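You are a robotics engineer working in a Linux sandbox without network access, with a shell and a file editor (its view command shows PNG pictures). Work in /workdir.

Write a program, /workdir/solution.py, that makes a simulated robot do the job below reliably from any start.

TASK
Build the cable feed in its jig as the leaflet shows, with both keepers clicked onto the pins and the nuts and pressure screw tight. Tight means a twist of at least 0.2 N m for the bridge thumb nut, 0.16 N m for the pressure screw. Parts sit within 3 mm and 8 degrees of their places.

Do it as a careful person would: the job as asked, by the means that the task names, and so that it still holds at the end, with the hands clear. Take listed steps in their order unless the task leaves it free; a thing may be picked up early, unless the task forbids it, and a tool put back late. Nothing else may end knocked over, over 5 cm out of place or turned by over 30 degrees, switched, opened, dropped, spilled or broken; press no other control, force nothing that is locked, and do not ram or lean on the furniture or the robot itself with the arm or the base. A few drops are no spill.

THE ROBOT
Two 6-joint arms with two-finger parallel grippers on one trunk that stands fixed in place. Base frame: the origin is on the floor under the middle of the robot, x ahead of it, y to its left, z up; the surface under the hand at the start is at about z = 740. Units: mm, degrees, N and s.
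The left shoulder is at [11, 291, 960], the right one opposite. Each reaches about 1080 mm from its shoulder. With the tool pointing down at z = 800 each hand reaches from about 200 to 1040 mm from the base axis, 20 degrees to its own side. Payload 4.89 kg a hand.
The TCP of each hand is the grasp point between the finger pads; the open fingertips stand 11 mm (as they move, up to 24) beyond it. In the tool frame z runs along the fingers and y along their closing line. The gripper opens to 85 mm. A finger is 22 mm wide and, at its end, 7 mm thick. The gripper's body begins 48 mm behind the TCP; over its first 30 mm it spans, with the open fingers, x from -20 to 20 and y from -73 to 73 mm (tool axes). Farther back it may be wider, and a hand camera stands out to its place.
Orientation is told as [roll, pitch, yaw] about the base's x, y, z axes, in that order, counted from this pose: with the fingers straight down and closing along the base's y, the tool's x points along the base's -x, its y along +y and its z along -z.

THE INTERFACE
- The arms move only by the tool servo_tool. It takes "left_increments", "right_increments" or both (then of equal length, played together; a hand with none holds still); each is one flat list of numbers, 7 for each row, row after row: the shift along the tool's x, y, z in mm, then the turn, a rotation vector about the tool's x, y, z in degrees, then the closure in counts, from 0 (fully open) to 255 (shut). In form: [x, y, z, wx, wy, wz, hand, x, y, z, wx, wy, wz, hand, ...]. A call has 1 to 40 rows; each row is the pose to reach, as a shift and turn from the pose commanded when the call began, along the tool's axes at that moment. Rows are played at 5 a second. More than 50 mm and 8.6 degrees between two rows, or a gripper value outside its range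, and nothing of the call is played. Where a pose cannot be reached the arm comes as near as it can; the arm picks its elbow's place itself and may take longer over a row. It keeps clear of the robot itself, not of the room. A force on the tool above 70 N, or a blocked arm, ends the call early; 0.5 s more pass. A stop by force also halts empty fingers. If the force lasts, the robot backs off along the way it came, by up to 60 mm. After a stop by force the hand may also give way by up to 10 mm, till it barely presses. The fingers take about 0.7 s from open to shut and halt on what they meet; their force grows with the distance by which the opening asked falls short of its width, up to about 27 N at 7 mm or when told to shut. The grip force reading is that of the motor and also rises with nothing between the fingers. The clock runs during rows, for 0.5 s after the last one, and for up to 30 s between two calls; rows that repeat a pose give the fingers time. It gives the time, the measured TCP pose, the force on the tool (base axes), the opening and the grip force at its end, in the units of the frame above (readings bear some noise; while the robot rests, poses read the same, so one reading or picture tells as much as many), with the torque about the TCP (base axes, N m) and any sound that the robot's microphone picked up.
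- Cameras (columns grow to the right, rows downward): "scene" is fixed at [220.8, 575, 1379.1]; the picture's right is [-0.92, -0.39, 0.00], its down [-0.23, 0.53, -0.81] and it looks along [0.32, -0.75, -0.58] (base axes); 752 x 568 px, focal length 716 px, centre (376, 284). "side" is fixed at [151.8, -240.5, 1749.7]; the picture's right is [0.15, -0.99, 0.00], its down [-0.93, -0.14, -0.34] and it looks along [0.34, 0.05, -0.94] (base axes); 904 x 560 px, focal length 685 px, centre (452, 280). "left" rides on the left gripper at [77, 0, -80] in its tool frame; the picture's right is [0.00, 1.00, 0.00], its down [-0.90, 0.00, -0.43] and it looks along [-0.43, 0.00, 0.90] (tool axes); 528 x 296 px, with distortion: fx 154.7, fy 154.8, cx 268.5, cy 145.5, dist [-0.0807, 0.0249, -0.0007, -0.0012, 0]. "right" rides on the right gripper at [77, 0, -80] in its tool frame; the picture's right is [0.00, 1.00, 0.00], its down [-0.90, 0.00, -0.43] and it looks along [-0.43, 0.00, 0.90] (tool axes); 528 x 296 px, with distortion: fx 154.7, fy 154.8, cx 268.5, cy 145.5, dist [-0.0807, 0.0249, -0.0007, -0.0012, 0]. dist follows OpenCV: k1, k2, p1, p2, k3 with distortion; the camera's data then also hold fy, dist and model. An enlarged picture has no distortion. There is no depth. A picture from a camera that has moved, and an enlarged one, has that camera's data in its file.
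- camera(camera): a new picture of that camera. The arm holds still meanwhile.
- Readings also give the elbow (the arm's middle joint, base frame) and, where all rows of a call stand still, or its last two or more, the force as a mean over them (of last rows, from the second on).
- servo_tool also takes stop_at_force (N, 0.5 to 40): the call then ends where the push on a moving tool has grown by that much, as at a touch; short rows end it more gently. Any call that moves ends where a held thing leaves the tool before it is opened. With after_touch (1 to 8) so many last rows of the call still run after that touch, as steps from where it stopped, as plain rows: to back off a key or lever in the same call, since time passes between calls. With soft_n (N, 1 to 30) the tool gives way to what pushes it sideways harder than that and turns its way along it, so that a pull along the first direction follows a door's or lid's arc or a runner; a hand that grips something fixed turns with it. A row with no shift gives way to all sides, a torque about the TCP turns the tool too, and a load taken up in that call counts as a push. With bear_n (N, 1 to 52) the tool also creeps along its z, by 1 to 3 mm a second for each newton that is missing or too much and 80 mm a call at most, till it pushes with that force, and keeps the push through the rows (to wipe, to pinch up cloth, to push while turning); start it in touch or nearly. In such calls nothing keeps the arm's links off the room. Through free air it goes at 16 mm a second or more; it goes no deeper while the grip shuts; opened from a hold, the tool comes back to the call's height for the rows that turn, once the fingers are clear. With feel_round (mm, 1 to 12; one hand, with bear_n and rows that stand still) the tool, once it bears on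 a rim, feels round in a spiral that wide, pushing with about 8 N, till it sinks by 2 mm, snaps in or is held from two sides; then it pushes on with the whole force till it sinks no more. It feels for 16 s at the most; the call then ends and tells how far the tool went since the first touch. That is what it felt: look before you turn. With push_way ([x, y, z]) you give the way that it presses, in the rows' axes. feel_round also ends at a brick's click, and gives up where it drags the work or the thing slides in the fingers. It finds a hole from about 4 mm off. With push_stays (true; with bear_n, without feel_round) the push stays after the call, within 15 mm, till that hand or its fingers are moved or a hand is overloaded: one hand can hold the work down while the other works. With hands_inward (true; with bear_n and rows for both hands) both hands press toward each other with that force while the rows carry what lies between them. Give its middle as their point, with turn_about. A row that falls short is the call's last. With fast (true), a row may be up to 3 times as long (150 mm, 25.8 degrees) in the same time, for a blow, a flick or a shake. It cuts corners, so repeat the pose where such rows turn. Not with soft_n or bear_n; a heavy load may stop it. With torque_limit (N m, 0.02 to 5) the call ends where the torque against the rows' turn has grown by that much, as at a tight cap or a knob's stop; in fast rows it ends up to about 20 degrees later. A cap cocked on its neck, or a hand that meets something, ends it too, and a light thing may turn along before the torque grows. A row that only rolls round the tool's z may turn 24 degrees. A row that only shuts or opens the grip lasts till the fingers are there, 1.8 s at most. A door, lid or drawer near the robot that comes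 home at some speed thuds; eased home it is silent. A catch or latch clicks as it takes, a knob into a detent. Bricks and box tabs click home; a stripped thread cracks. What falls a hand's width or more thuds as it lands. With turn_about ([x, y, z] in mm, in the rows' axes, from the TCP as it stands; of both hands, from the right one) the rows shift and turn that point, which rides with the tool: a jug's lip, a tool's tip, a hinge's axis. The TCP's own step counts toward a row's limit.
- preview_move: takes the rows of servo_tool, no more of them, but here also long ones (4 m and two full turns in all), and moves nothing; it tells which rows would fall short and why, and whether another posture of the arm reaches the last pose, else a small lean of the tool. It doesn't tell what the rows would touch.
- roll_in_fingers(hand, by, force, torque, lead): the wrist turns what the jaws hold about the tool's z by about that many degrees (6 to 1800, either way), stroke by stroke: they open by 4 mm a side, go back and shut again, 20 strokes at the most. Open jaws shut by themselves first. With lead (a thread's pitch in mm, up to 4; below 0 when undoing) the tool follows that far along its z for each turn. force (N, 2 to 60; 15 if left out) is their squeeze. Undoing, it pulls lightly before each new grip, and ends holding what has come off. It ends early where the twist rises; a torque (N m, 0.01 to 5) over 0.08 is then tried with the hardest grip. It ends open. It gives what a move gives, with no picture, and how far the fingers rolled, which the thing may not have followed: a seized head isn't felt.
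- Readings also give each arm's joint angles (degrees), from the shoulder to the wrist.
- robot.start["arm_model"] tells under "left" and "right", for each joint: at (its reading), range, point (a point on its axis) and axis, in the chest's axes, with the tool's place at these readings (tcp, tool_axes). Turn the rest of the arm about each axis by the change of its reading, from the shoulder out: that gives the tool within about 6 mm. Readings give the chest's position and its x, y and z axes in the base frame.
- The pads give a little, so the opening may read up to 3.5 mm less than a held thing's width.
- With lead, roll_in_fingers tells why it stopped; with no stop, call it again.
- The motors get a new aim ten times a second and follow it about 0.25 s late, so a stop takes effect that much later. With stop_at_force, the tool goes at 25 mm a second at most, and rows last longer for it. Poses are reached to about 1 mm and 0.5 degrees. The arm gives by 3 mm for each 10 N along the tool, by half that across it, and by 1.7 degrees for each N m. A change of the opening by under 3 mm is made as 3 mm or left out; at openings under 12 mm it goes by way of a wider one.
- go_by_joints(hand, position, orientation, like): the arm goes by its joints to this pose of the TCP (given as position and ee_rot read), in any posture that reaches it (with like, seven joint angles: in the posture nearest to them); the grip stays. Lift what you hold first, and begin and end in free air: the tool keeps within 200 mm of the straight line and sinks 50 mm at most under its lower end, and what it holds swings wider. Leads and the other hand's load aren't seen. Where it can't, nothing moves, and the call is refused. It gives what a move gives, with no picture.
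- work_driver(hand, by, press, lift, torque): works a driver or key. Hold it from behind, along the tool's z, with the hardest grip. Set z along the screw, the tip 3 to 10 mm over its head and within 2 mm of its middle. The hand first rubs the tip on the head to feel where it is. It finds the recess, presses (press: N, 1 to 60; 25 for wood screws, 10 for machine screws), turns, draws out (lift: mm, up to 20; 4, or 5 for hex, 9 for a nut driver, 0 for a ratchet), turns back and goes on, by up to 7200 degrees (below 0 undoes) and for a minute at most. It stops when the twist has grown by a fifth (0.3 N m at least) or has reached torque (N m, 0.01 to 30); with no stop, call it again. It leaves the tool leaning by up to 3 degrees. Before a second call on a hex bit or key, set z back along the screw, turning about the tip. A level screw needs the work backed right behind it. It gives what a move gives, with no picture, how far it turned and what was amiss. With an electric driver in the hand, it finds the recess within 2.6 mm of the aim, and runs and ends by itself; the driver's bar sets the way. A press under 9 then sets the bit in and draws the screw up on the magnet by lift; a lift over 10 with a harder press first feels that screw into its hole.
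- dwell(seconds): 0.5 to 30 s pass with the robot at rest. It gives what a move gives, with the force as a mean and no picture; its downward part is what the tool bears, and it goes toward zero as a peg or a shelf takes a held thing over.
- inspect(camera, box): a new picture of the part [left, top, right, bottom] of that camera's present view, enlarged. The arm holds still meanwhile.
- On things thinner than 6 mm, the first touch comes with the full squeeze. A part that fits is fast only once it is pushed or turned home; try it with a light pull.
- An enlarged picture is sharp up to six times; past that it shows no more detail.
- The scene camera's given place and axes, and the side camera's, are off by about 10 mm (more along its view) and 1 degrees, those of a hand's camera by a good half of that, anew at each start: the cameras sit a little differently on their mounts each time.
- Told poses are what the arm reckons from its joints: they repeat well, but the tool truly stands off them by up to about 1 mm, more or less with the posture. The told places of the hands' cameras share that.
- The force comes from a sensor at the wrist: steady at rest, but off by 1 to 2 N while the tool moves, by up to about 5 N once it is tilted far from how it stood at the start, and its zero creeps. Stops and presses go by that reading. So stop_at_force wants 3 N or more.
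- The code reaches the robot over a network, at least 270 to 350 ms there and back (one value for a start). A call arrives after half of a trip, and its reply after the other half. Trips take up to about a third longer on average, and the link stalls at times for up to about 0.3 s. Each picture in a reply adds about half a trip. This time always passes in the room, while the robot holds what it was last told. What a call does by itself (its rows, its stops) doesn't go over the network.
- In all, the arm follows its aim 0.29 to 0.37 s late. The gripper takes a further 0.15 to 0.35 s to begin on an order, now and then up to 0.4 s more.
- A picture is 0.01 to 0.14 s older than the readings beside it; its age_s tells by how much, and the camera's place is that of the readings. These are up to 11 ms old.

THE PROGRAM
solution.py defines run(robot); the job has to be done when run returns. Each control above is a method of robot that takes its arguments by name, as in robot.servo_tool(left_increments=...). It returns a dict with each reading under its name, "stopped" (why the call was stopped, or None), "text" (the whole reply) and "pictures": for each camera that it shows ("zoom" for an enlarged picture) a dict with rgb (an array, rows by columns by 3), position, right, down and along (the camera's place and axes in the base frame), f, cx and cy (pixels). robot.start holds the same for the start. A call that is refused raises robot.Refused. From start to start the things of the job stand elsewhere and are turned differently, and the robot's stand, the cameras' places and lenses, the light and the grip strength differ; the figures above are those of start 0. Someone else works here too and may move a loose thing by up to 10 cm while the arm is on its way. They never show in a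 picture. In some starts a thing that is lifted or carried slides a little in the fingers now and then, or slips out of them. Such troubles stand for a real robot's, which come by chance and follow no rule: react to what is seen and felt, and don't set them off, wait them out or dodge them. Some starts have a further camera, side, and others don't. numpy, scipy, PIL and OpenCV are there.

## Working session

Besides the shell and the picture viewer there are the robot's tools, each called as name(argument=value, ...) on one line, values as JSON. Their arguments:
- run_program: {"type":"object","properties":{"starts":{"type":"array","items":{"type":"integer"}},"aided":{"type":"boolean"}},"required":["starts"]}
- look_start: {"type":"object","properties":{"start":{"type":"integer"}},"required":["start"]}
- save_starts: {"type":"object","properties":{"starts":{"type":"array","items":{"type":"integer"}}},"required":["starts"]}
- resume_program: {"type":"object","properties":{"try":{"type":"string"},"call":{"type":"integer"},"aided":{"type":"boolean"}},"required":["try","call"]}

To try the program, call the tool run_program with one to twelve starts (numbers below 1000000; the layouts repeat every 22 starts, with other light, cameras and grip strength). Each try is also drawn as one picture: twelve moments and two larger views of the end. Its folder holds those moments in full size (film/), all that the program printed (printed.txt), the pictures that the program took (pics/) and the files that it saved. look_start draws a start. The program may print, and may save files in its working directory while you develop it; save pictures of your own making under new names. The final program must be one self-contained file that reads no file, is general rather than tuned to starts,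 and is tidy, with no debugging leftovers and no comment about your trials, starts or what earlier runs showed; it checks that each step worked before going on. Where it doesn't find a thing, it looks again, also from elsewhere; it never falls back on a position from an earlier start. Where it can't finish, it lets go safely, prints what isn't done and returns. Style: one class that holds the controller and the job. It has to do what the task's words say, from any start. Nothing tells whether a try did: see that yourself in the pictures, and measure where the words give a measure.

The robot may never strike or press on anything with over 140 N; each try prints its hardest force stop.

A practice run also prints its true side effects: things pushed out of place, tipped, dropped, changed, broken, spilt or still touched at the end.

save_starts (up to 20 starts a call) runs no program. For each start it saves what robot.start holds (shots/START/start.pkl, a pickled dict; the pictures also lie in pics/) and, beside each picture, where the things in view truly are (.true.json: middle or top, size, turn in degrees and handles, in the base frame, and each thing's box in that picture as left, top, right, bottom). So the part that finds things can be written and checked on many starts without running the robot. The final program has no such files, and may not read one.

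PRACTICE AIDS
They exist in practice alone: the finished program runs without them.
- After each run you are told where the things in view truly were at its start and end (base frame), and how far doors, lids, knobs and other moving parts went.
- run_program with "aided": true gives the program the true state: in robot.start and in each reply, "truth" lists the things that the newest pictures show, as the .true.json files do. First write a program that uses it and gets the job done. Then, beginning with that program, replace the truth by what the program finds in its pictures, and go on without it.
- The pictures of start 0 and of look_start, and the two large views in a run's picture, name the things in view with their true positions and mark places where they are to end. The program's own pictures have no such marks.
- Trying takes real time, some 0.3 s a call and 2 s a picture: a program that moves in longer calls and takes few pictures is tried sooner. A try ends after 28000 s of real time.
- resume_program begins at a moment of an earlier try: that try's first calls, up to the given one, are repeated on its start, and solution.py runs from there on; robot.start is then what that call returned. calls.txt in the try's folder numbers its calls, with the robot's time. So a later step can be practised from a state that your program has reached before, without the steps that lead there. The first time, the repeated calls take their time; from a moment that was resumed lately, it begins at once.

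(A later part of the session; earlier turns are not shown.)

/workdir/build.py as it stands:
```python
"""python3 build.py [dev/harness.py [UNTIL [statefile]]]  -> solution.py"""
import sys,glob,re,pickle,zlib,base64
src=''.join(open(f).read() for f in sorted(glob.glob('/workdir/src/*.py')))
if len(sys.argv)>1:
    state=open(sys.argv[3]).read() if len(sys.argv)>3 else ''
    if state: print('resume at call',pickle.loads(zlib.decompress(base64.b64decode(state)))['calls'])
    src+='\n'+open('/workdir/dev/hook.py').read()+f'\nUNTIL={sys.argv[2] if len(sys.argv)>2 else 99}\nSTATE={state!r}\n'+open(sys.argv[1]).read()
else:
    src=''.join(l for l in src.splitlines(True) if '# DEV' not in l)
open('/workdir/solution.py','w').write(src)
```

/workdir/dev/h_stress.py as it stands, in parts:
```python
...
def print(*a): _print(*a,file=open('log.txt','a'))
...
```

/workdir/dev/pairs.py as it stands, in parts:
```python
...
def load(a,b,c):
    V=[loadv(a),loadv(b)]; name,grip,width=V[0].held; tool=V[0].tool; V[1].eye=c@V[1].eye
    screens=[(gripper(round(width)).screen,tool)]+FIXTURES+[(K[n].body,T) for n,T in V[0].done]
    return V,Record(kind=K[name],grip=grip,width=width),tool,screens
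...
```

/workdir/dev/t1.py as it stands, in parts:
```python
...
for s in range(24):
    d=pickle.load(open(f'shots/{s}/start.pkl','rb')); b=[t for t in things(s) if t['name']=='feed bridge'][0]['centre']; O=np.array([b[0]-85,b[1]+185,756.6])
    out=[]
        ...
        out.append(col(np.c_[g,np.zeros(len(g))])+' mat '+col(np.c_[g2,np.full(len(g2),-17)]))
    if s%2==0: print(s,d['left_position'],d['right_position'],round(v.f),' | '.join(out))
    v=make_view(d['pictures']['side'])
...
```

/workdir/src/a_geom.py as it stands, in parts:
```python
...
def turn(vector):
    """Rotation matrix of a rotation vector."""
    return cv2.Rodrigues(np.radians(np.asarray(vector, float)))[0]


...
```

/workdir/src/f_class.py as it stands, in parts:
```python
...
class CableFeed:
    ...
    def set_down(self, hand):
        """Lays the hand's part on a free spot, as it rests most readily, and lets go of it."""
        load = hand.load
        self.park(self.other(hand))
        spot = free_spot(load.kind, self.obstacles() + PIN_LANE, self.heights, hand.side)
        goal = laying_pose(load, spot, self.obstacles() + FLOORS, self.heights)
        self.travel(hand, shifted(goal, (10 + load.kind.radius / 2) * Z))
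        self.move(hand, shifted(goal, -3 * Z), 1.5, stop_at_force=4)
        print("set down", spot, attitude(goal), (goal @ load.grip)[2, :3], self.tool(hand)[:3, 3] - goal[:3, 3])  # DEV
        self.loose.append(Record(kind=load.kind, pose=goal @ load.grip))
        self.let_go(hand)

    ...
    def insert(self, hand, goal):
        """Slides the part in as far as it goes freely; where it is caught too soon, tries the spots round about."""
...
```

run_program(starts=[45,46,47,50,52,55,58,62], aided=true)

```text
start 45: the program crashed; ended at 4 s after 1 calls; force stops 0; side effects: none; picture: runs/021_start45/film.png
truly, at the start (base frame, mm): lower roller middle [437.0, 343.0, 758.0], turned -65.0 degrees; axle pin middle [624.0, 220.0, 770.0], turned -90.0 degrees; cable guide middle [670.0, 330.0, 774.0], turned -90.0 degrees; spring sleeve middle [647.0, -102.0, 784.0], turned 44.0 degrees; post bushing middle [690.0, 9.0, 769.0], turned 136.0 degrees; lower roller middle [527.0, 115.0, 775.0], turned 12.0 degrees; axle pin middle [624.0, 270.0, 770.0], turned -90.0 degrees; cable guide middle [670.0, 388.0, 774.0], turned -90.0 degrees; spring sleeve middle [701.0, -204.0, 784.0], turned 170.0 degrees; post bushing middle [558.0, -256.0, 752.0], turned 136.0 degrees; roller yoke middle [517.0, -29.0, 769.0], turned -112.0 degrees; top roller middle [684.0, 114.0, 775.0], turned -152.0 degrees; roller hood middle [479.0, -252.0, 757.0], turned 178.0 degrees; feed bridge middle [695.0, -90.0, 770.0], turned -90.0 degrees; pin keeper middle [600.0, 330.0, 776.0], turned -90.0 degrees; bridge thumb nut middle [561.0, -155.0, 765.0], turned 163.0 degrees
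truly, at the end (base frame, mm): lower roller middle [437.0, 343.0, 758.0], turned -65.0 degrees; axle pin middle [624.0, 220.0, 770.0], turned -90.0 degrees; cable guide middle [670.0, 330.0, 774.0], turned -90.0 degrees; spring sleeve middle [647.0, -102.0, 784.0], turned 44.0 degrees; post bushing middle [690.0, 9.0, 769.0], turned 136.0 degrees; lower roller middle [527.0, 115.0, 775.0], turned 12.0 degrees; axle pin middle [624.0, 270.0, 770.0], turned -90.0 degrees; cable guide middle [670.0, 388.0, 774.0], turned -90.0 degrees; spring sleeve middle [701.0, -204.0, 784.0], turned 170.0 degrees; post bushing middle [558.0, -256.0, 752.0], turned 136.0 degrees; roller yoke middle [517.0, -29.0, 769.0], turned -112.0 degrees; top roller middle [684.0, 114.0, 775.0], turned -152.0 degrees; roller hood middle [479.0, -252.0, 757.0], turned 178.0 degrees; feed bridge middle [695.0, -90.0, 770.0], turned -90.0 degrees; pin keeper middle [600.0, 330.0, 776.0], turned -90.0 degrees; bridge thumb nut middle [561.0, -155.0, 765.0], turned 163.0 degrees
Traceback (most recent call last):
  File "solution.py", line 1995, in run
    j.prepare()
    ~~~~~~~~~^^
  File "solution.py", line 1868, in prepare
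    self.move(self.right, upright((450, -520, 1060)))
    ~~~~~~~~~^^^^^^^^^^^^^^^^^^^^^^^^^^^^^^^^^^^^^^^^
  File "solution.py", line 1300, in move
    return self.play(hand, between(self.aimed(hand), goal, stride), **options)
           ~~~~~~~~~^^^^^^^^^^^^^^^^^^^^^^^^^^^^^^^^^^^^^^^^^^^^^^^^^^^^^^^^^^
  File "solution.py", line 1293, in play
    self.trace(hand, options)  # DEV
    ~~~~~~~~~~^^^^^^^^^^^^^^^
  File "solution.py", line 1931, in trace
    print('  call',self.robot.n,hand.name,options,'at',self.tool(hand)[:3,3],'off aim',(self.tool(hand)-self.aimed(hand))[:3,3],'F',self.read(hand,'wrist_force'),'w',self.width(hand),'|',(r['stopped'] or '')[:90])
    ~~~~~^^^^^^^^^^^^^^^^^^^^^^^^^^^^^^^^^^^^^^^^^^^^^^^^^^^^^^^^^^^^^^^^^^^^^^^^^^^^^^^^^^^^^^^^^^^^^^^^^^^^^^^^^^^^^^^^^^^^^^^^^^^^^^^^^^^^^^^^^^^^^^^^^^^^^^^^^^^^^^^^^^^^^^^^^^^^^^^^^^^^^^^^^^^^^^^^^^^^^^^^^^^^
  File "solution.py", line 1960, in print
    def print(*a): _print(*a,file=open('log.txt','a'))
                   ~~~~~~^^^^^^^^^^^^^^^^^^^^^^^^^^^^^
TypeError: print() got an unexpected keyword argument 'file'

During handling of the above exception, another exception occurred:

Traceback (most recent call last):
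  File "solution.py", line 2006, in run
    print(traceback.format_exc()); _print('FAILED at',len(j.fitted))
    ~~~~~^^^^^^^^^^^^^^^^^^^^^^^^
  File "solution.py", line 1960, in print
    def print(*a): _print(*a,file=open('log.txt','a'))
                   ~~~~~~^^^^^^^^^^^^^^^^^^^^^^^^^^^^^
TypeError: print() got an unexpected keyword argument 'file'

start 46: the program crashed; ended at 42 s after 17 calls; force stops 0; side effects: none; picture: runs/021_start46/film.png
truly, at the start (base frame, mm): lower roller middle [578.0, -94.0, 775.0], turned 27.0 degrees; axle pin middle [674.0, 20.0, 770.0], turned -90.0 degrees; cable guide middle [720.0, 130.0, 774.0], turned -90.0 degrees; spring sleeve middle [629.0, -345.0, 784.0], turned 13.0 degrees; post bushing middle [550.0, -273.0, 769.0], turned 24.0 degrees; lower roller middle [479.0, 97.0, 758.0], turned 154.0 degrees; axle pin middle [674.0, 70.0, 770.0], turned -90.0 degrees; cable guide middle [720.0, 188.0, 774.0], turned -90.0 degrees; spring sleeve middle [738.0, -168.0, 784.0], turned 101.0 degrees; post bushing middle [597.0, -262.0, 769.0], turned 4.0 degrees; roller yoke middle [533.0, -167.0, 769.0], turned -15.0 degrees; top roller middle [471.0, 15.0, 758.0], turned -4.0 degrees; roller hood middle [653.0, -473.0, 750.0], turned 138.0 degrees; feed bridge middle [745.0, -290.0, 770.0], turned -90.0 degrees; pin keeper middle [650.0, 130.0, 776.0], turned -90.0 degrees; bridge thumb nut middle [539.0, -389.0, 765.0], turned 131.0 degrees
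truly, at the end (base frame, mm): lower roller middle [578.0, -94.0, 775.0], turned 27.0 degrees; axle pin middle [674.0, 20.0, 770.0], turned -90.0 degrees; cable guide middle [720.0, 130.0, 774.0], turned -90.0 degrees; spring sleeve middle [629.0, -345.0, 784.0], turned 13.0 degrees; post bushing middle [550.0, -273.0, 769.0], turned 24.0 degrees; lower roller middle [479.0, 97.0, 758.0], turned 154.0 degrees; axle pin middle [674.0, 70.0, 770.0], turned -90.0 degrees; cable guide middle [720.0, 188.0, 774.0], turned -90.0 degrees; spring sleeve middle [738.0, -168.0, 784.0], turned 101.0 degrees; post bushing middle [597.0, -262.0, 769.0], turned 4.0 degrees; roller yoke middle [533.0, -167.0, 769.0], turned -15.0 degrees; top roller middle [471.0, 15.0, 758.0], turned -4.0 degrees; roller hood middle [653.0, -473.0, 750.0], turned 138.0 degrees; feed bridge middle [745.0, -290.0, 770.0], turned -90.0 degrees; pin keeper middle [650.0, 130.0, 776.0], turned -90.0 degrees; bridge thumb nut middle [539.0, -389.0, 765.0], turned 131.0 degrees
Traceback (most recent call last):
  File "solution.py", line 1995, in run
    j.prepare()
    ~~~~~~~~~^^
  File "solution.py", line 1871, in prepare
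    self.calibrate(hand)
    ~~~~~~~~~~~~~~^^^^^^
  File "solution.py", line 1407, in calibrate
    print("calib", hand.name, len(views), round(found, 2), lens is not None and (lens[:3, 3], turn_of(lens), (inverse(hand.base) @ T)[:3, 3]))  # DEV
    ~~~~~^^^^^^^^^^^^^^^^^^^^^^^^^^^^^^^^^^^^^^^^^^^^^^^^^^^^^^^^^^^^^^^^^^^^^^^^^^^^^^^^^^^^^^^^^^^^^^^^^^^^^^^^^^^^^^^^^^^^^^^^^^^^^^^^^^^^^
  File "solution.py", line 1960, in print
    def print(*a): _print(*a,file=open('log.txt','a'))
                   ~~~~~~^^^^^^^^^^^^^^^^^^^^^^^^^^^^^
TypeError: print() got an unexpected keyword argument 'file'

During handling of the above exception, another exception occurred:

Traceback (most recent call last):
  File "solution.py", line 2006, in run
    print(traceback.format_exc()); _print('FAILED at',len(j.fitted))
    ~~~~~^^^^^^^^^^^^^^^^^^^^^^^^
  File "solution.py", line 1960, in print
    def print(*a): _print(*a,file=open('log.txt','a'))
                   ~~~~~~^^^^^^^^^^^^^^^^^^^^^^^^^^^^^
TypeError: print() got an unexpected keyword argument 'file'

start 47: the program crashed; ended at 44 s after 17 calls; force stops 0; side effects: none; picture: runs/021_start47/film.png
truly, at the start (base frame, mm): lower roller middle [536.0, 282.0, 775.0], turned 155.0 degrees; axle pin middle [624.0, 170.0, 770.0], turned -90.0 degrees; cable guide middle [670.0, 280.0, 774.0], turned -90.0 degrees; spring sleeve middle [481.0, -205.0, 784.0], turned -150.0 degrees; post bushing middle [550.0, -135.0, 769.0], turned 28.0 degrees; lower roller middle [499.0, 119.0, 775.0], turned 118.0 degrees; axle pin middle [624.0, 220.0, 770.0], turned -90.0 degrees; cable guide middle [670.0, 338.0, 774.0], turned -90.0 degrees; spring sleeve middle [491.0, -101.0, 784.0], turned -92.0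 degrees; post bushing middle [484.0, -158.0, 769.0], turned 120.0 degrees; roller yoke middle [487.0, -23.0, 769.0], turned 13.0 degrees; top roller middle [728.0, 247.0, 775.0], turned 11.0 degrees; roller hood middle [484.0, -315.0, 750.0], turned 22.0 degrees; feed bridge middle [695.0, -140.0, 770.0], turned -90.0 degrees; pin keeper middle [600.0, 280.0, 776.0], turned -90.0 degrees; bridge thumb nut middle [557.0, -232.0, 765.0], turned -62.0 degrees
truly, at the end (base frame, mm): lower roller middle [536.0, 282.0, 775.0], turned 155.0 degrees; axle pin middle [624.0, 170.0, 770.0], turned -90.0 degrees; cable guide middle [670.0, 280.0, 774.0], turned -90.0 degrees; spring sleeve middle [481.0, -205.0, 784.0], turned -150.0 degrees; post bushing middle [550.0, -135.0, 769.0], turned 28.0 degrees; lower roller middle [499.0, 119.0, 775.0], turned 118.0 degrees; axle pin middle [624.0, 220.0, 770.0], turned -90.0 degrees; cable guide middle [670.0, 338.0, 774.0], turned -90.0 degrees; spring sleeve middle [491.0, -101.0, 784.0], turned -92.0 degrees; post bushing middle [484.0, -158.0, 769.0], turned 120.0 degrees; roller yoke middle [487.0, -23.0, 769.0], turned 13.0 degrees; top roller middle [728.0, 247.0, 775.0], turned 11.0 degrees; roller hood middle [484.0, -315.0, 750.0], turned 22.0 degrees; feed bridge middle [695.0, -140.0, 770.0], turned -90.0 degrees; pin keeper middle [600.0, 280.0, 776.0], turned -90.0 degrees; bridge thumb nut middle [557.0, -232.0, 765.0], turned -62.0 degrees
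Traceback (most recent call last):
  File "solution.py", line 1995, in run
    j.prepare()
    ~~~~~~~~~^^
  File "solution.py", line 1871, in prepare
    self.calibrate(hand)
    ~~~~~~~~~~~~~~^^^^^^
  File "solution.py", line 1407, in calibrate
    print("calib", hand.name, len(views), round(found, 2), lens is not None and (lens[:3, 3], turn_of(lens), (inverse(hand.base) @ T)[:3, 3]))  # DEV
    ~~~~~^^^^^^^^^^^^^^^^^^^^^^^^^^^^^^^^^^^^^^^^^^^^^^^^^^^^^^^^^^^^^^^^^^^^^^^^^^^^^^^^^^^^^^^^^^^^^^^^^^^^^^^^^^^^^^^^^^^^^^^^^^^^^^^^^^^^^
  File "solution.py", line 1960, in print
    def print(*a): _print(*a,file=open('log.txt','a'))
                   ~~~~~~^^^^^^^^^^^^^^^^^^^^^^^^^^^^^
TypeError: print() got an unexpected keyword argument 'file'

During handling of the above exception, another exception occurred:

Traceback (most recent call last):
  File "solution.py", line 2006, in run
    print(traceback.format_exc()); _print('FAILED at',len(j.fitted))
    ~~~~~^^^^^^^^^^^^^^^^^^^^^^^^
  File "solution.py", line 1960, in print
    def print(*a): _print(*a,file=open('log.txt','a'))
                   ~~~~~~^^^^^^^^^^^^^^^^^^^^^^^^^^^^^
TypeError: print() got an unexpected keyword argument 'file'

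start 50: the program crashed; ended at 43 s after 17 calls; force stops 0; side effects: none; picture: runs/021_start50/film.png
truly, at the start (base frame, mm): lower roller middle [546.0, 7.0, 775.0], turned -2.0 degrees; axle pin middle [474.0, 70.0, 770.0], turned -90.0 degrees; cable guide middle [520.0, 180.0, 774.0], turned -90.0 degrees; spring sleeve middle [411.0, -201.0, 784.0], turned -68.0 degrees; post bushing middle [409.0, -334.0, 769.0], turned 70.0 degrees; lower roller middle [616.0, 149.0, 750.0], turned -90.0 degrees; axle pin middle [474.0, 120.0, 770.0], turned -90.0 degrees; cable guide middle [520.0, 238.0, 774.0], turned -90.0 degrees; spring sleeve middle [497.0, -403.0, 767.0], turned -25.0 degrees; post bushing middle [554.0, -352.0, 769.0], turned 26.0 degrees; roller yoke middle [357.0, -215.0, 769.0], turned -90.0 degrees; top roller middle [290.0, 219.0, 758.0], turned -165.0 degrees; roller hood middle [550.0, -116.0, 767.0], turned 129.0 degrees; feed bridge middle [545.0, -240.0, 770.0], turned -90.0 degrees; pin keeper middle [450.0, 180.0, 776.0], turned -90.0 degrees; bridge thumb nut middle [370.0, -110.0, 765.0], turned -39.0 degrees
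truly, at the end (base frame, mm): lower roller middle [546.0, 7.0, 775.0], turned -2.0 degrees; axle pin middle [474.0, 70.0, 770.0], turned -90.0 degrees; cable guide middle [520.0, 180.0, 774.0], turned -90.0 degrees; spring sleeve middle [411.0, -201.0, 784.0], turned -68.0 degrees; post bushing middle [409.0, -334.0, 769.0], turned 70.0 degrees; lower roller middle [616.0, 149.0, 750.0], turned -90.0 degrees; axle pin middle [474.0, 120.0, 770.0], turned -90.0 degrees; cable guide middle [520.0, 238.0, 774.0], turned -90.0 degrees; spring sleeve middle [497.0, -403.0, 767.0], turned -25.0 degrees; post bushing middle [554.0, -352.0, 769.0], turned 26.0 degrees; roller yoke middle [357.0, -215.0, 769.0], turned -90.0 degrees; top roller middle [290.0, 219.0, 758.0], turned -165.0 degrees; roller hood middle [550.0, -116.0, 767.0], turned 129.0 degrees; feed bridge middle [545.0, -240.0, 770.0], turned -90.0 degrees; pin keeper middle [450.0, 180.0, 776.0], turned -90.0 degrees; bridge thumb nut middle [370.0, -110.0, 765.0], turned -39.0 degrees
Traceback (most recent call last):
  File "solution.py", line 1995, in run
    j.prepare()
    ~~~~~~~~~^^
  File "solution.py", line 1871, in prepare
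    self.calibrate(hand)
    ~~~~~~~~~~~~~~^^^^^^
  File "solution.py", line 1407, in calibrate
    print("calib", hand.name, len(views), round(found, 2), lens is not None and (lens[:3, 3], turn_of(lens), (inverse(hand.base) @ T)[:3, 3]))  # DEV
    ~~~~~^^^^^^^^^^^^^^^^^^^^^^^^^^^^^^^^^^^^^^^^^^^^^^^^^^^^^^^^^^^^^^^^^^^^^^^^^^^^^^^^^^^^^^^^^^^^^^^^^^^^^^^^^^^^^^^^^^^^^^^^^^^^^^^^^^^^^
  File "solution.py", line 1960, in print
    def print(*a): _print(*a,file=open('log.txt','a'))
                   ~~~~~~^^^^^^^^^^^^^^^^^^^^^^^^^^^^^
TypeError: print() got an unexpected keyword argument 'file'

During handling of the above exception, another exception occurred:

Traceback (most recent call last):
  File "solution.py", line 2006, in run
    print(traceback.format_exc()); _print('FAILED at',len(j.fitted))
    ~~~~~^^^^^^^^^^^^^^^^^^^^^^^^
  File "solution.py", line 1960, in print
    def print(*a): _print(*a,file=open('log.txt','a'))
                   ~~~~~~^^^^^^^^^^^^^^^^^^^^^^^^^^^^^
TypeError: print() got an unexpected keyword argument 'file'

start 52: the program crashed; ended at 45 s after 17 calls; force stops 0; side effects: none; picture: runs/021_start52/film.png
truly, at the start (base frame, mm): lower roller middle [686.0, -5.0, 775.0], turned -94.0 degrees; axle pin middle [624.0, 70.0, 770.0], turned -90.0 degrees; cable guide middle [670.0, 180.0, 774.0], turned -90.0 degrees; spring sleeve middle [549.0, -341.0, 784.0], turned -102.0 degrees; post bushing middle [482.0, -424.0, 752.0], turned 37.0 degrees; lower roller middle [489.0, -46.0, 775.0], turned 126.0 degrees; axle pin middle [624.0, 120.0, 770.0], turned -90.0 degrees; cable guide middle [670.0, 238.0, 774.0], turned -90.0 degrees; spring sleeve middle [558.0, -232.0, 784.0], turned 65.0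 degrees; post bushing middle [554.0, -301.0, 769.0], turned 64.0 degrees; roller yoke middle [485.0, -225.0, 769.0], turned -91.0 degrees; top roller middle [556.0, 212.0, 775.0], turned 4.0 degrees; roller hood middle [698.0, -381.0, 767.0], turned 35.0 degrees; feed bridge middle [695.0, -240.0, 770.0], turned -90.0 degrees; pin keeper middle [600.0, 180.0, 776.0], turned -90.0 degrees; bridge thumb nut middle [693.0, -119.0, 765.0], turned -113.0 degrees
truly, at the end (base frame, mm): lower roller middle [686.0, -5.0, 775.0], turned -94.0 degrees; axle pin middle [624.0, 70.0, 770.0], turned -90.0 degrees; cable guide middle [670.0, 180.0, 774.0], turned -90.0 degrees; spring sleeve middle [549.0, -341.0, 784.0], turned -102.0 degrees; post bushing middle [482.0, -424.0, 752.0], turned 37.0 degrees; lower roller middle [489.0, -46.0, 775.0], turned 126.0 degrees; axle pin middle [624.0, 120.0, 770.0], turned -90.0 degrees; cable guide middle [670.0, 238.0, 774.0], turned -90.0 degrees; spring sleeve middle [558.0, -232.0, 784.0], turned 65.0 degrees; post bushing middle [554.0, -301.0, 769.0], turned 64.0 degrees; roller yoke middle [485.0, -225.0, 769.0], turned -91.0 degrees; top roller middle [556.0, 212.0, 775.0], turned 4.0 degrees; roller hood middle [698.0, -381.0, 767.0], turned 35.0 degrees; feed bridge middle [695.0, -240.0, 770.0], turned -90.0 degrees; pin keeper middle [600.0, 180.0, 776.0], turned -90.0 degrees; bridge thumb nut middle [693.0, -119.0, 765.0], turned -113.0 degrees
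Traceback (most recent call last):
  File "solution.py", line 1995, in run
    j.prepare()
    ~~~~~~~~~^^
  File "solution.py", line 1871, in prepare
    self.calibrate(hand)
    ~~~~~~~~~~~~~~^^^^^^
  File "solution.py", line 1407, in calibrate
    print("calib", hand.name, len(views), round(found, 2), lens is not None and (lens[:3, 3], turn_of(lens), (inverse(hand.base) @ T)[:3, 3]))  # DEV
    ~~~~~^^^^^^^^^^^^^^^^^^^^^^^^^^^^^^^^^^^^^^^^^^^^^^^^^^^^^^^^^^^^^^^^^^^^^^^^^^^^^^^^^^^^^^^^^^^^^^^^^^^^^^^^^^^^^^^^^^^^^^^^^^^^^^^^^^^^^
  File "solution.py", line 1960, in print
    def print(*a): _print(*a,file=open('log.txt','a'))
                   ~~~~~~^^^^^^^^^^^^^^^^^^^^^^^^^^^^^
TypeError: print() got an unexpected keyword argument 'file'

During handling of the above exception, another exception occurred:

Traceback (most recent call last):
  File "solution.py", line 2006, in run
    print(traceback.format_exc()); _print('FAILED at',len(j.fitted))
    ~~~~~^^^^^^^^^^^^^^^^^^^^^^^^
  File "solution.py", line 1960, in print
    def print(*a): _print(*a,file=open('log.txt','a'))
                   ~~~~~~^^^^^^^^^^^^^^^^^^^^^^^^^^^^^
TypeError: print() got an unexpected keyword argument 'file'

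start 55: the program crashed; ended at 43 s after 17 calls; force stops 0; side effects: none; picture: runs/021_start55/film.png
truly, at the start (base frame, mm): lower roller middle [605.0, 96.0, 775.0], turned -178.0 degrees; axle pin middle [524.0, 20.0, 770.0], turned -90.0 degrees; cable guide middle [570.0, 130.0, 774.0], turned -90.0 degrees; spring sleeve middle [414.0, -467.0, 767.0], turned -92.0 degrees; post bushing middle [585.0, -479.0, 752.0], turned -165.0 degrees; lower roller middle [321.0, 189.0, 758.0], turned 74.0 degrees; axle pin middle [524.0, 70.0, 770.0], turned -90.0 degrees; cable guide middle [570.0, 188.0, 774.0], turned -90.0 degrees; spring sleeve middle [398.0, -241.0, 784.0], turned -126.0 degrees; post bushing middle [483.0, -453.0, 752.0], turned -76.0 degrees; roller yoke middle [415.0, -370.0, 769.0], turned -83.0 degrees; top roller middle [387.0, -25.0, 775.0], turned -52.0 degrees; roller hood middle [621.0, -162.0, 767.0], turned 116.0 degrees; feed bridge middle [595.0, -290.0, 770.0], turned -90.0 degrees; pin keeper middle [500.0, 130.0, 776.0], turned -90.0 degrees; bridge thumb nut middle [566.0, -394.0, 765.0], turned 16.0 degrees
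truly, at the end (base frame, mm): lower roller middle [605.0, 96.0, 775.0], turned -178.0 degrees; axle pin middle [524.0, 20.0, 770.0], turned -90.0 degrees; cable guide middle [570.0, 130.0, 774.0], turned -90.0 degrees; spring sleeve middle [414.0, -467.0, 767.0], turned -92.0 degrees; post bushing middle [585.0, -479.0, 752.0], turned -165.0 degrees; lower roller middle [321.0, 189.0, 758.0], turned 74.0 degrees; axle pin middle [524.0, 70.0, 770.0], turned -90.0 degrees; cable guide middle [570.0, 188.0, 774.0], turned -90.0 degrees; spring sleeve middle [398.0, -241.0, 784.0], turned -126.0 degrees; post bushing middle [483.0, -453.0, 752.0], turned -76.0 degrees; roller yoke middle [415.0, -370.0, 769.0], turned -83.0 degrees; top roller middle [387.0, -25.0, 775.0], turned -52.0 degrees; roller hood middle [621.0, -162.0, 767.0], turned 116.0 degrees; feed bridge middle [595.0, -290.0, 770.0], turned -90.0 degrees; pin keeper middle [500.0, 130.0, 776.0], turned -90.0 degrees; bridge thumb nut middle [566.0, -394.0, 765.0], turned 16.0 degrees
Traceback (most recent call last):
  File "solution.py", line 1995, in run
    j.prepare()
    ~~~~~~~~~^^
  File "solution.py", line 1871, in prepare
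    self.calibrate(hand)
    ~~~~~~~~~~~~~~^^^^^^
  File "solution.py", line 1407, in calibrate
    print("calib", hand.name, len(views), round(found, 2), lens is not None and (lens[:3, 3], turn_of(lens), (inverse(hand.base) @ T)[:3, 3]))  # DEV
    ~~~~~^^^^^^^^^^^^^^^^^^^^^^^^^^^^^^^^^^^^^^^^^^^^^^^^^^^^^^^^^^^^^^^^^^^^^^^^^^^^^^^^^^^^^^^^^^^^^^^^^^^^^^^^^^^^^^^^^^^^^^^^^^^^^^^^^^^^^
  File "solution.py", line 1960, in print
    def print(*a): _print(*a,file=open('log.txt','a'))
                   ~~~~~~^^^^^^^^^^^^^^^^^^^^^^^^^^^^^
TypeError: print() got an unexpected keyword argument 'file'

During handling of the above exception, another exception occurred:

Traceback (most recent call last):
  File "solution.py", line 2006, in run
    print(traceback.format_exc()); _print('FAILED at',len(j.fitted))
    ~~~~~^^^^^^^^^^^^^^^^^^^^^^^^
  File "solution.py", line 1960, in print
    def print(*a): _print(*a,file=open('log.txt','a'))
                   ~~~~~~^^^^^^^^^^^^^^^^^^^^^^^^^^^^^
TypeError: print() got an unexpected keyword argument 'file'

start 58: the program crashed; ended at 45 s after 17 calls; force stops 0; side effects: none; picture: runs/021_start58/film.png
truly, at the start (base frame, mm): lower roller middle [587.0, 121.0, 775.0], turned -127.0 degrees; axle pin middle [674.0, 170.0, 770.0], turned -90.0 degrees; cable guide middle [720.0, 280.0, 774.0], turned -90.0 degrees; spring sleeve middle [741.0, -300.0, 767.0], turned 54.0 degrees; post bushing middle [733.0, -23.0, 769.0], turned 89.0 degrees; lower roller middle [804.0, 88.0, 750.0], turned -124.0 degrees; axle pin middle [674.0, 220.0, 770.0], turned -90.0 degrees; cable guide middle [720.0, 338.0, 774.0], turned -90.0 degrees; spring sleeve middle [564.0, -256.0, 784.0], turned 78.0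 degrees; post bushing middle [832.0, -164.0, 752.0], turned 17.0 degrees; roller yoke middle [555.0, -70.0, 769.0], turned 79.0 degrees; top roller middle [767.0, 311.0, 775.0], turned -74.0 degrees; roller hood middle [601.0, -306.0, 750.0], turned 177.0 degrees; feed bridge middle [745.0, -140.0, 770.0], turned -90.0 degrees; pin keeper middle [650.0, 280.0, 776.0], turned -90.0 degrees; bridge thumb nut middle [684.0, -114.0, 765.0], turned 143.0 degrees
truly, at the end (base frame, mm): lower roller middle [587.0, 121.0, 775.0], turned -127.0 degrees; axle pin middle [674.0, 170.0, 770.0], turned -90.0 degrees; cable guide middle [720.0, 280.0, 774.0], turned -90.0 degrees; spring sleeve middle [741.0, -300.0, 767.0], turned 54.0 degrees; post bushing middle [733.0, -23.0, 769.0], turned 89.0 degrees; lower roller middle [804.0, 88.0, 750.0], turned -124.0 degrees; axle pin middle [674.0, 220.0, 770.0], turned -90.0 degrees; cable guide middle [720.0, 338.0, 774.0], turned -90.0 degrees; spring sleeve middle [564.0, -256.0, 784.0], turned 78.0 degrees; post bushing middle [832.0, -164.0, 752.0], turned 17.0 degrees; roller yoke middle [555.0, -70.0, 769.0], turned 79.0 degrees; top roller middle [767.0, 311.0, 775.0], turned -74.0 degrees; roller hood middle [601.0, -306.0, 750.0], turned 177.0 degrees; feed bridge middle [745.0, -140.0, 770.0], turned -90.0 degrees; pin keeper middle [650.0, 280.0, 776.0], turned -90.0 degrees; bridge thumb nut middle [684.0, -114.0, 765.0], turned 143.0 degrees
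Traceback (most recent call last):
  File "solution.py", line 1995, in run
    j.prepare()
    ~~~~~~~~~^^
  File "solution.py", line 1871, in prepare
    self.calibrate(hand)
    ~~~~~~~~~~~~~~^^^^^^
  File "solution.py", line 1407, in calibrate
    print("calib", hand.name, len(views), round(found, 2), lens is not None and (lens[:3, 3], turn_of(lens), (inverse(hand.base) @ T)[:3, 3]))  # DEV
    ~~~~~^^^^^^^^^^^^^^^^^^^^^^^^^^^^^^^^^^^^^^^^^^^^^^^^^^^^^^^^^^^^^^^^^^^^^^^^^^^^^^^^^^^^^^^^^^^^^^^^^^^^^^^^^^^^^^^^^^^^^^^^^^^^^^^^^^^^^
  File "solution.py", line 1960, in print
    def print(*a): _print(*a,file=open('log.txt','a'))
                   ~~~~~~^^^^^^^^^^^^^^^^^^^^^^^^^^^^^
TypeError: print() got an unexpected keyword argument 'file'

During handling of the above exception, another exception occurred:

Traceback (most recent call last):
  File "solution.py", line 2006, in run
    print(traceback.format_exc()); _print('FAILED at',len(j.fitted))
    ~~~~~^^^^^^^^^^^^^^^^^^^^^^^^
  File "solution.py", line 1960, in print
    def print(*a): _print(*a,file=open('log.txt','a'))
                   ~~~~~~^^^^^^^^^^^^^^^^^^^^^^^^^^^^^
TypeError: print() got an unexpected keyword argument 'file'

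start 62: the program crashed; ended at 42 s after 17 calls; force stops 0; side effects: none; picture: runs/021_start62/film.png
truly, at the start (base frame, mm): lower roller middle [549.0, 80.0, 775.0], turned 48.0 degrees; axle pin middle [474.0, 120.0, 770.0], turned -90.0 degrees; cable guide middle [520.0, 230.0, 774.0], turned -90.0 degrees; spring sleeve middle [529.0, -347.0, 767.0], turned 13.0 degrees; post bushing middle [427.0, -222.0, 769.0], turned -33.0 degrees; lower roller middle [343.0, 21.0, 775.0], turned -128.0 degrees; axle pin middle [474.0, 170.0, 770.0], turned -90.0 degrees; cable guide middle [520.0, 288.0, 774.0], turned -90.0 degrees; spring sleeve middle [607.0, -131.0, 750.0], turned 91.0 degrees; post bushing middle [521.0, -296.0, 769.0], turned -86.0 degrees; roller yoke middle [331.0, -175.0, 769.0], turned 67.0 degrees; top roller middle [314.0, 268.0, 775.0], turned -165.0 degrees; roller hood middle [362.0, -351.0, 761.0], turned -29.0 degrees; feed bridge middle [545.0, -190.0, 770.0], turned -90.0 degrees; pin keeper middle [450.0, 230.0, 776.0], turned -90.0 degrees; bridge thumb nut middle [473.0, -368.0, 748.0], turned -169.0 degrees
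truly, at the end (base frame, mm): lower roller middle [549.0, 80.0, 775.0], turned 48.0 degrees; axle pin middle [474.0, 120.0, 770.0], turned -90.0 degrees; cable guide middle [520.0, 230.0, 774.0], turned -90.0 degrees; spring sleeve middle [529.0, -347.0, 767.0], turned 13.0 degrees; post bushing middle [427.0, -222.0, 769.0], turned -33.0 degrees; lower roller middle [343.0, 21.0, 775.0], turned -128.0 degrees; axle pin middle [474.0, 170.0, 770.0], turned -90.0 degrees; cable guide middle [520.0, 288.0, 774.0], turned -90.0 degrees; spring sleeve middle [607.0, -131.0, 750.0], turned 91.0 degrees; post bushing middle [521.0, -296.0, 769.0], turned -86.0 degrees; roller yoke middle [331.0, -175.0, 769.0], turned 67.0 degrees; top roller middle [314.0, 268.0, 775.0], turned -165.0 degrees; roller hood middle [362.0, -351.0, 761.0], turned -29.0 degrees; feed bridge middle [545.0, -190.0, 770.0], turned -90.0 degrees; pin keeper middle [450.0, 230.0, 776.0], turned -90.0 degrees; bridge thumb nut middle [473.0, -368.0, 748.0], turned -169.0 degrees
Traceback (most recent call last):
  File "solution.py", line 1995, in run
    j.prepare()
    ~~~~~~~~~^^
  File "solution.py", line 1871, in prepare
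    self.calibrate(hand)
    ~~~~~~~~~~~~~~^^^^^^
  File "solution.py", line 1407, in calibrate
    print("calib", hand.name, len(views), round(found, 2), lens is not None and (lens[:3, 3], turn_of(lens), (inverse(hand.base) @ T)[:3, 3]))  # DEV
    ~~~~~^^^^^^^^^^^^^^^^^^^^^^^^^^^^^^^^^^^^^^^^^^^^^^^^^^^^^^^^^^^^^^^^^^^^^^^^^^^^^^^^^^^^^^^^^^^^^^^^^^^^^^^^^^^^^^^^^^^^^^^^^^^^^^^^^^^^^
  File "solution.py", line 1960, in print
    def print(*a): _print(*a,file=open('log.txt','a'))
                   ~~~~~~^^^^^^^^^^^^^^^^^^^^^^^^^^^^^
TypeError: print() got an unexpected keyword argument 'file'

During handling of the above exception, another exception occurred:

Traceback (most recent call last):
  File "solution.py", line 2006, in run
    print(traceback.format_exc()); _print('FAILED at',len(j.fitted))
    ~~~~~^^^^^^^^^^^^^^^^^^^^^^^^
  File "solution.py", line 1960, in print
    def print(*a): _print(*a,file=open('log.txt','a'))
                   ~~~~~~^^^^^^^^^^^^^^^^^^^^^^^^^^^^^
TypeError: print() got an unexpected keyword argument 'file'
```

```bash
cd /workdir && sed -i '1,2d' dev/h_stress.py && python3 build.py dev/h_stress.py && cut -c1-600 runs/021_start45/calls.txt | head -5; ls runs/021_start45; for f in runs/0{17,19,20}*/log.txt; do head -3 $f | grep -H --label=$f "call"; done | cut -c1-260
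```

```text
1 3.8 s servo_tool
calls.txt
film
film.png
log.txt
pics
printed.txt
solution.py
runs/020_start23/log.txt:  call 1 right {} at [ 454.7 -487.  1071.5] off aim [ 4.7  33.    0.89] F [-0.6 -0.1  0.4] w 85.3 | stopped in row 11 (right hand): the arm was blocked (forearm on something outside); the co
```

View /workdir/runs/021_start45/film.png

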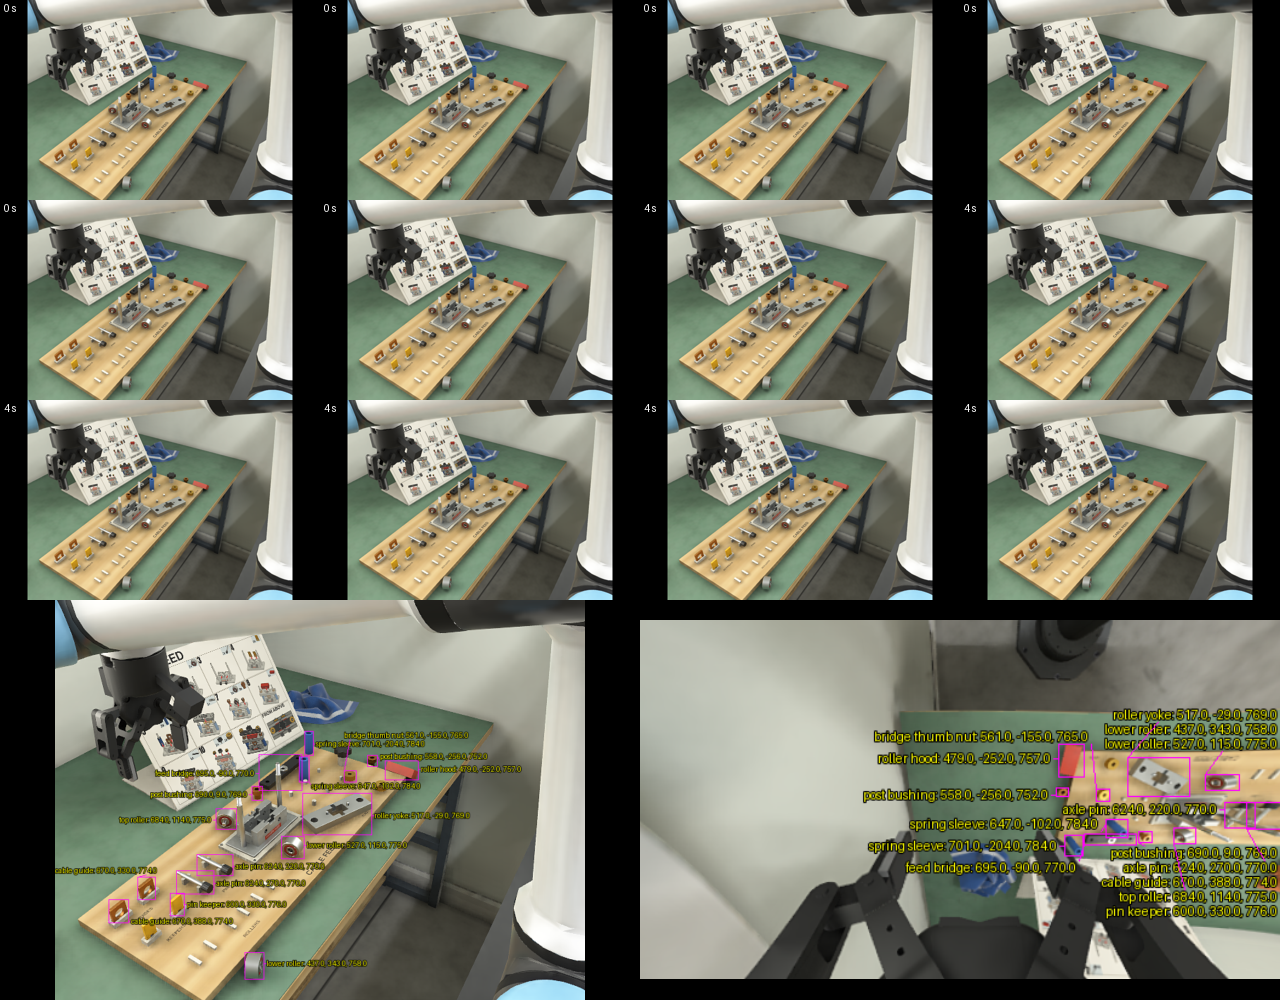

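```bash
cd /workdir && grep -H "blocked" runs/0{14,15,16,17,18,19,20}*/log.txt | cut -c1-230; python3 - <<'E'
import pickle,numpy as np,glob,re,sys
sys.path.insert(0,'dev')
for s in (0,1,2,6):
    d=pickle.load(open(f'shots/{s}/start.pkl','rb')); print(s,d['left_position'],d['right_position'],d['right_elbow'])
m=d['arm_model']['right']; print({k:v for k,v in m.items() if k!='joints'}); 
for j in m.get('joints',[]): print(j)
from lib import *
ys=[]
for f in glob.glob('runs/0[12][790]*/log.txt'):
    for l in open(f):
        if l.startswith(('plan','watch','set down','meeting')):
            for v in re.findall(r'\[([^\]]*)\]',l):
                v=[float(x) for x in v.replace(',',' ').split()]
                if len(v)==7: ys.append(((np.array(v[:3])+turn(v[3:6])@Z*290)[1].round(),l[:100].strip()))
ys.sort(); print(*ys[:5],*ys[-3:],sep='\n')
E
```

```text
runs/017_start27/log.txt:  call 253 left {} at [-55.64 435.16 110.45] off aim [ 21.87   6.35 112.67] F [ 4.9 -1.8  0. ] w 15.5 | stopped in row 12 (left hand): the arm was blocked; the commanded pose is now the measured
runs/017_start27/log.txt:  call 254 left {} at [-76.68 428.85 146.48] off aim [  0.83   0.05 148.71] F [ 3.5 -2.9  6.9] w 15.5 | stopped in row 22 (left hand): the arm was blocked (hand on something outside); the comman
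runs/017_start27/log.txt:  call 255 left {} at [-73.29 429.55 140.58] off aim [  4.22   0.75 142.8 ] F [ 4.5 -2.6 -0.7] w 15.5 | stopped in row 21 (left hand): the arm was blocked (hand on something outside); the comman
runs/017_start27/log.txt:  call 256 left {} at [-76.88 429.35 142.88] off aim [  0.62   0.55 145.11] F [ 4.5 -3.  -0.6] w 15.5 | stopped in row 20 (left hand): the arm was blocked (hand on something outside); the comman
runs/020_start23/log.txt:  call 1 right {} at [ 454.7 -487.  1071.5] off aim [ 4.7  33.    0.89] F [-0.6 -0.1  0.4] w 85.3 | stopped in row 11 (right hand): the arm was blocked (forearm on something outside); the co
0 [553.2, 90.1, 1073.6] [533.2, -454.9, 1085.8] [32.0, -402.1, 1384.1]
1 [532.2, 309.7, 1031.9] [545.6, -128.2, 1058.3] [121.1, -394.1, 1380.1]
2 [618.6, 147.4, 1010.8] [606.7, -513.6, 1114.3] [105.9, -432.0, 1382.0]
6 [556.9, 65.7, 1089.1] [649.7, -478.0, 1076.9] [147.0, -442.1, 1375.0]
{'at': [-18.67, 12.14, 0.0, 86.15, 98.29, 90.03, -18.63], 'range': [[-170.0, 170.0], [-95.0, 112.0], [0.0, 0.0], [2.0, 164.0], [-66.0, 273.0], [-170.0, 170.0], [-175.0, 175.0]], 'point': [[60.0, -420.0, 0.0], [104.2, -289.3, 0.0], [104.2, -289.3, 0.0], [147.0, -442.0, 415.5], [514.4, -566.1, 358.9], [555.1, -445.8, 358.9], [649.8, -477.9, 258.9]], 'axis': [[0.0, 0.0, 1.0], [0.3201, 0.9474, 0.0], [0.0, 0.0, 0.0], [0.3201, 0.9474, 0.0], [-0.3201, -0.9474, 0.0], [-0.9474, 0.3201, 0.0002], [-0.0003, -0.0005, -1.0]], 'slides': [False, False, False, False, False, False, False], 'tcp': [649.8, -478.0, 116.8], 'tool_axes': [[-1.0, 0.0006, 0.0003], [0.0006, 1.0, -0.0005], [-0.0003, -0.0005, -1.0]]}
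(np.float64(-531.0), 'plan right fit 8.1 46 [-130.58 -362.29   21.06   35.5    -1.14    0.     -1.57]')
(np.float64(-462.0), 'plan right fit 3.2 46 [ -98.05 -354.51   21.63   21.72   -0.01    0.    -30.06]')
(np.float64(-461.0), 'plan right fit 3.8 46 [ -68.63 -347.52   24.25   23.07   -0.27    0.     56.37]')
(np.float64(-459.0), 'plan right pass 5.1 27.4 [ 116.14 -473.35   10.98   -2.82   -4.67    0.     22.02]')
(np.float64(-452.0), 'plan right fit 3.4 46 [ -86.75 -352.37   22.92   20.16   -0.12    0.     54.85]')
(np.float64(405.0), 'set down [-65. 405. -17.] [-65.   405.     9.18   0.     0.     0.     0.  ] [-0.  0.  1.] [-0.09 -0')
(np.float64(425.0), 'plan left fit 2.3 34 [-63.08 395.09  30.69  -6.    -1.46   0.    89.45]')
(np.float64(438.0), 'set down [-65. 405. -17.] [ -62.4   416.39   10.46   -4.29    0.98    0.   -102.86] [-0.08 -0.    1.')
```

```bash
cd /workdir && python3 - <<'E'
import pickle,numpy as np,cv2,glob
ims=[]
for s in (5,1,0,2,6,10):
    d=pickle.load(open(f'shots/{s}/start.pkl','rb'))
    im=np.hstack([d['pictures'][k]['rgb'][:,:,::-1] for k in ('right','left')]).copy(); cv2.putText(im,str(s),(5,25),0,1,(0,0,255),2); ims.append(cv2.resize(im,None,fx=.62,fy=.62,interpolation=cv2.INTER_AREA))
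cv2.imwrite('pics/m.png',np.vstack([np.hstack(ims[i:i+2]) for i in (0,2,4)]))
E
grep -n -B6 "call 253" runs/017_start27/log.txt | cut -c1-200
```

```text
127-pushed 14 [-26.67  -0.5    0.77]
128-  call 246 left {'bear_n': 14, 'push_way': [-0.8296948346906794, 0.0008881152614851068, -0.5582165283641182]} at [-51.71  17.76  41.88] off aim [ 0.5 -0.   0.2] F [-13.8   1.2   8.3] w 15.5 | 
129-pushed 14 [-26.37  -0.5    0.87]
130-  call 248 left {'bear_n': 18, 'push_way': [-0.8296948346906794, 0.0008881152614851068, -0.5582165283641182]} at [-50.61  18.06  43.08] off aim [1.3 0.3 1.3] F [-17.8   0.4   8.8] w 15.5 | 
131-pushed 18 [-25.07  -0.2    2.17]
132-Trouble: the axle pin sticks.
133:  call 253 left {} at [-55.64 435.16 110.45] off aim [ 21.87   6.35 112.67] F [ 4.9 -1.8  0. ] w 15.5 | stopped in row 12 (left hand): the arm was blocked; the commanded pose is now the measured
```

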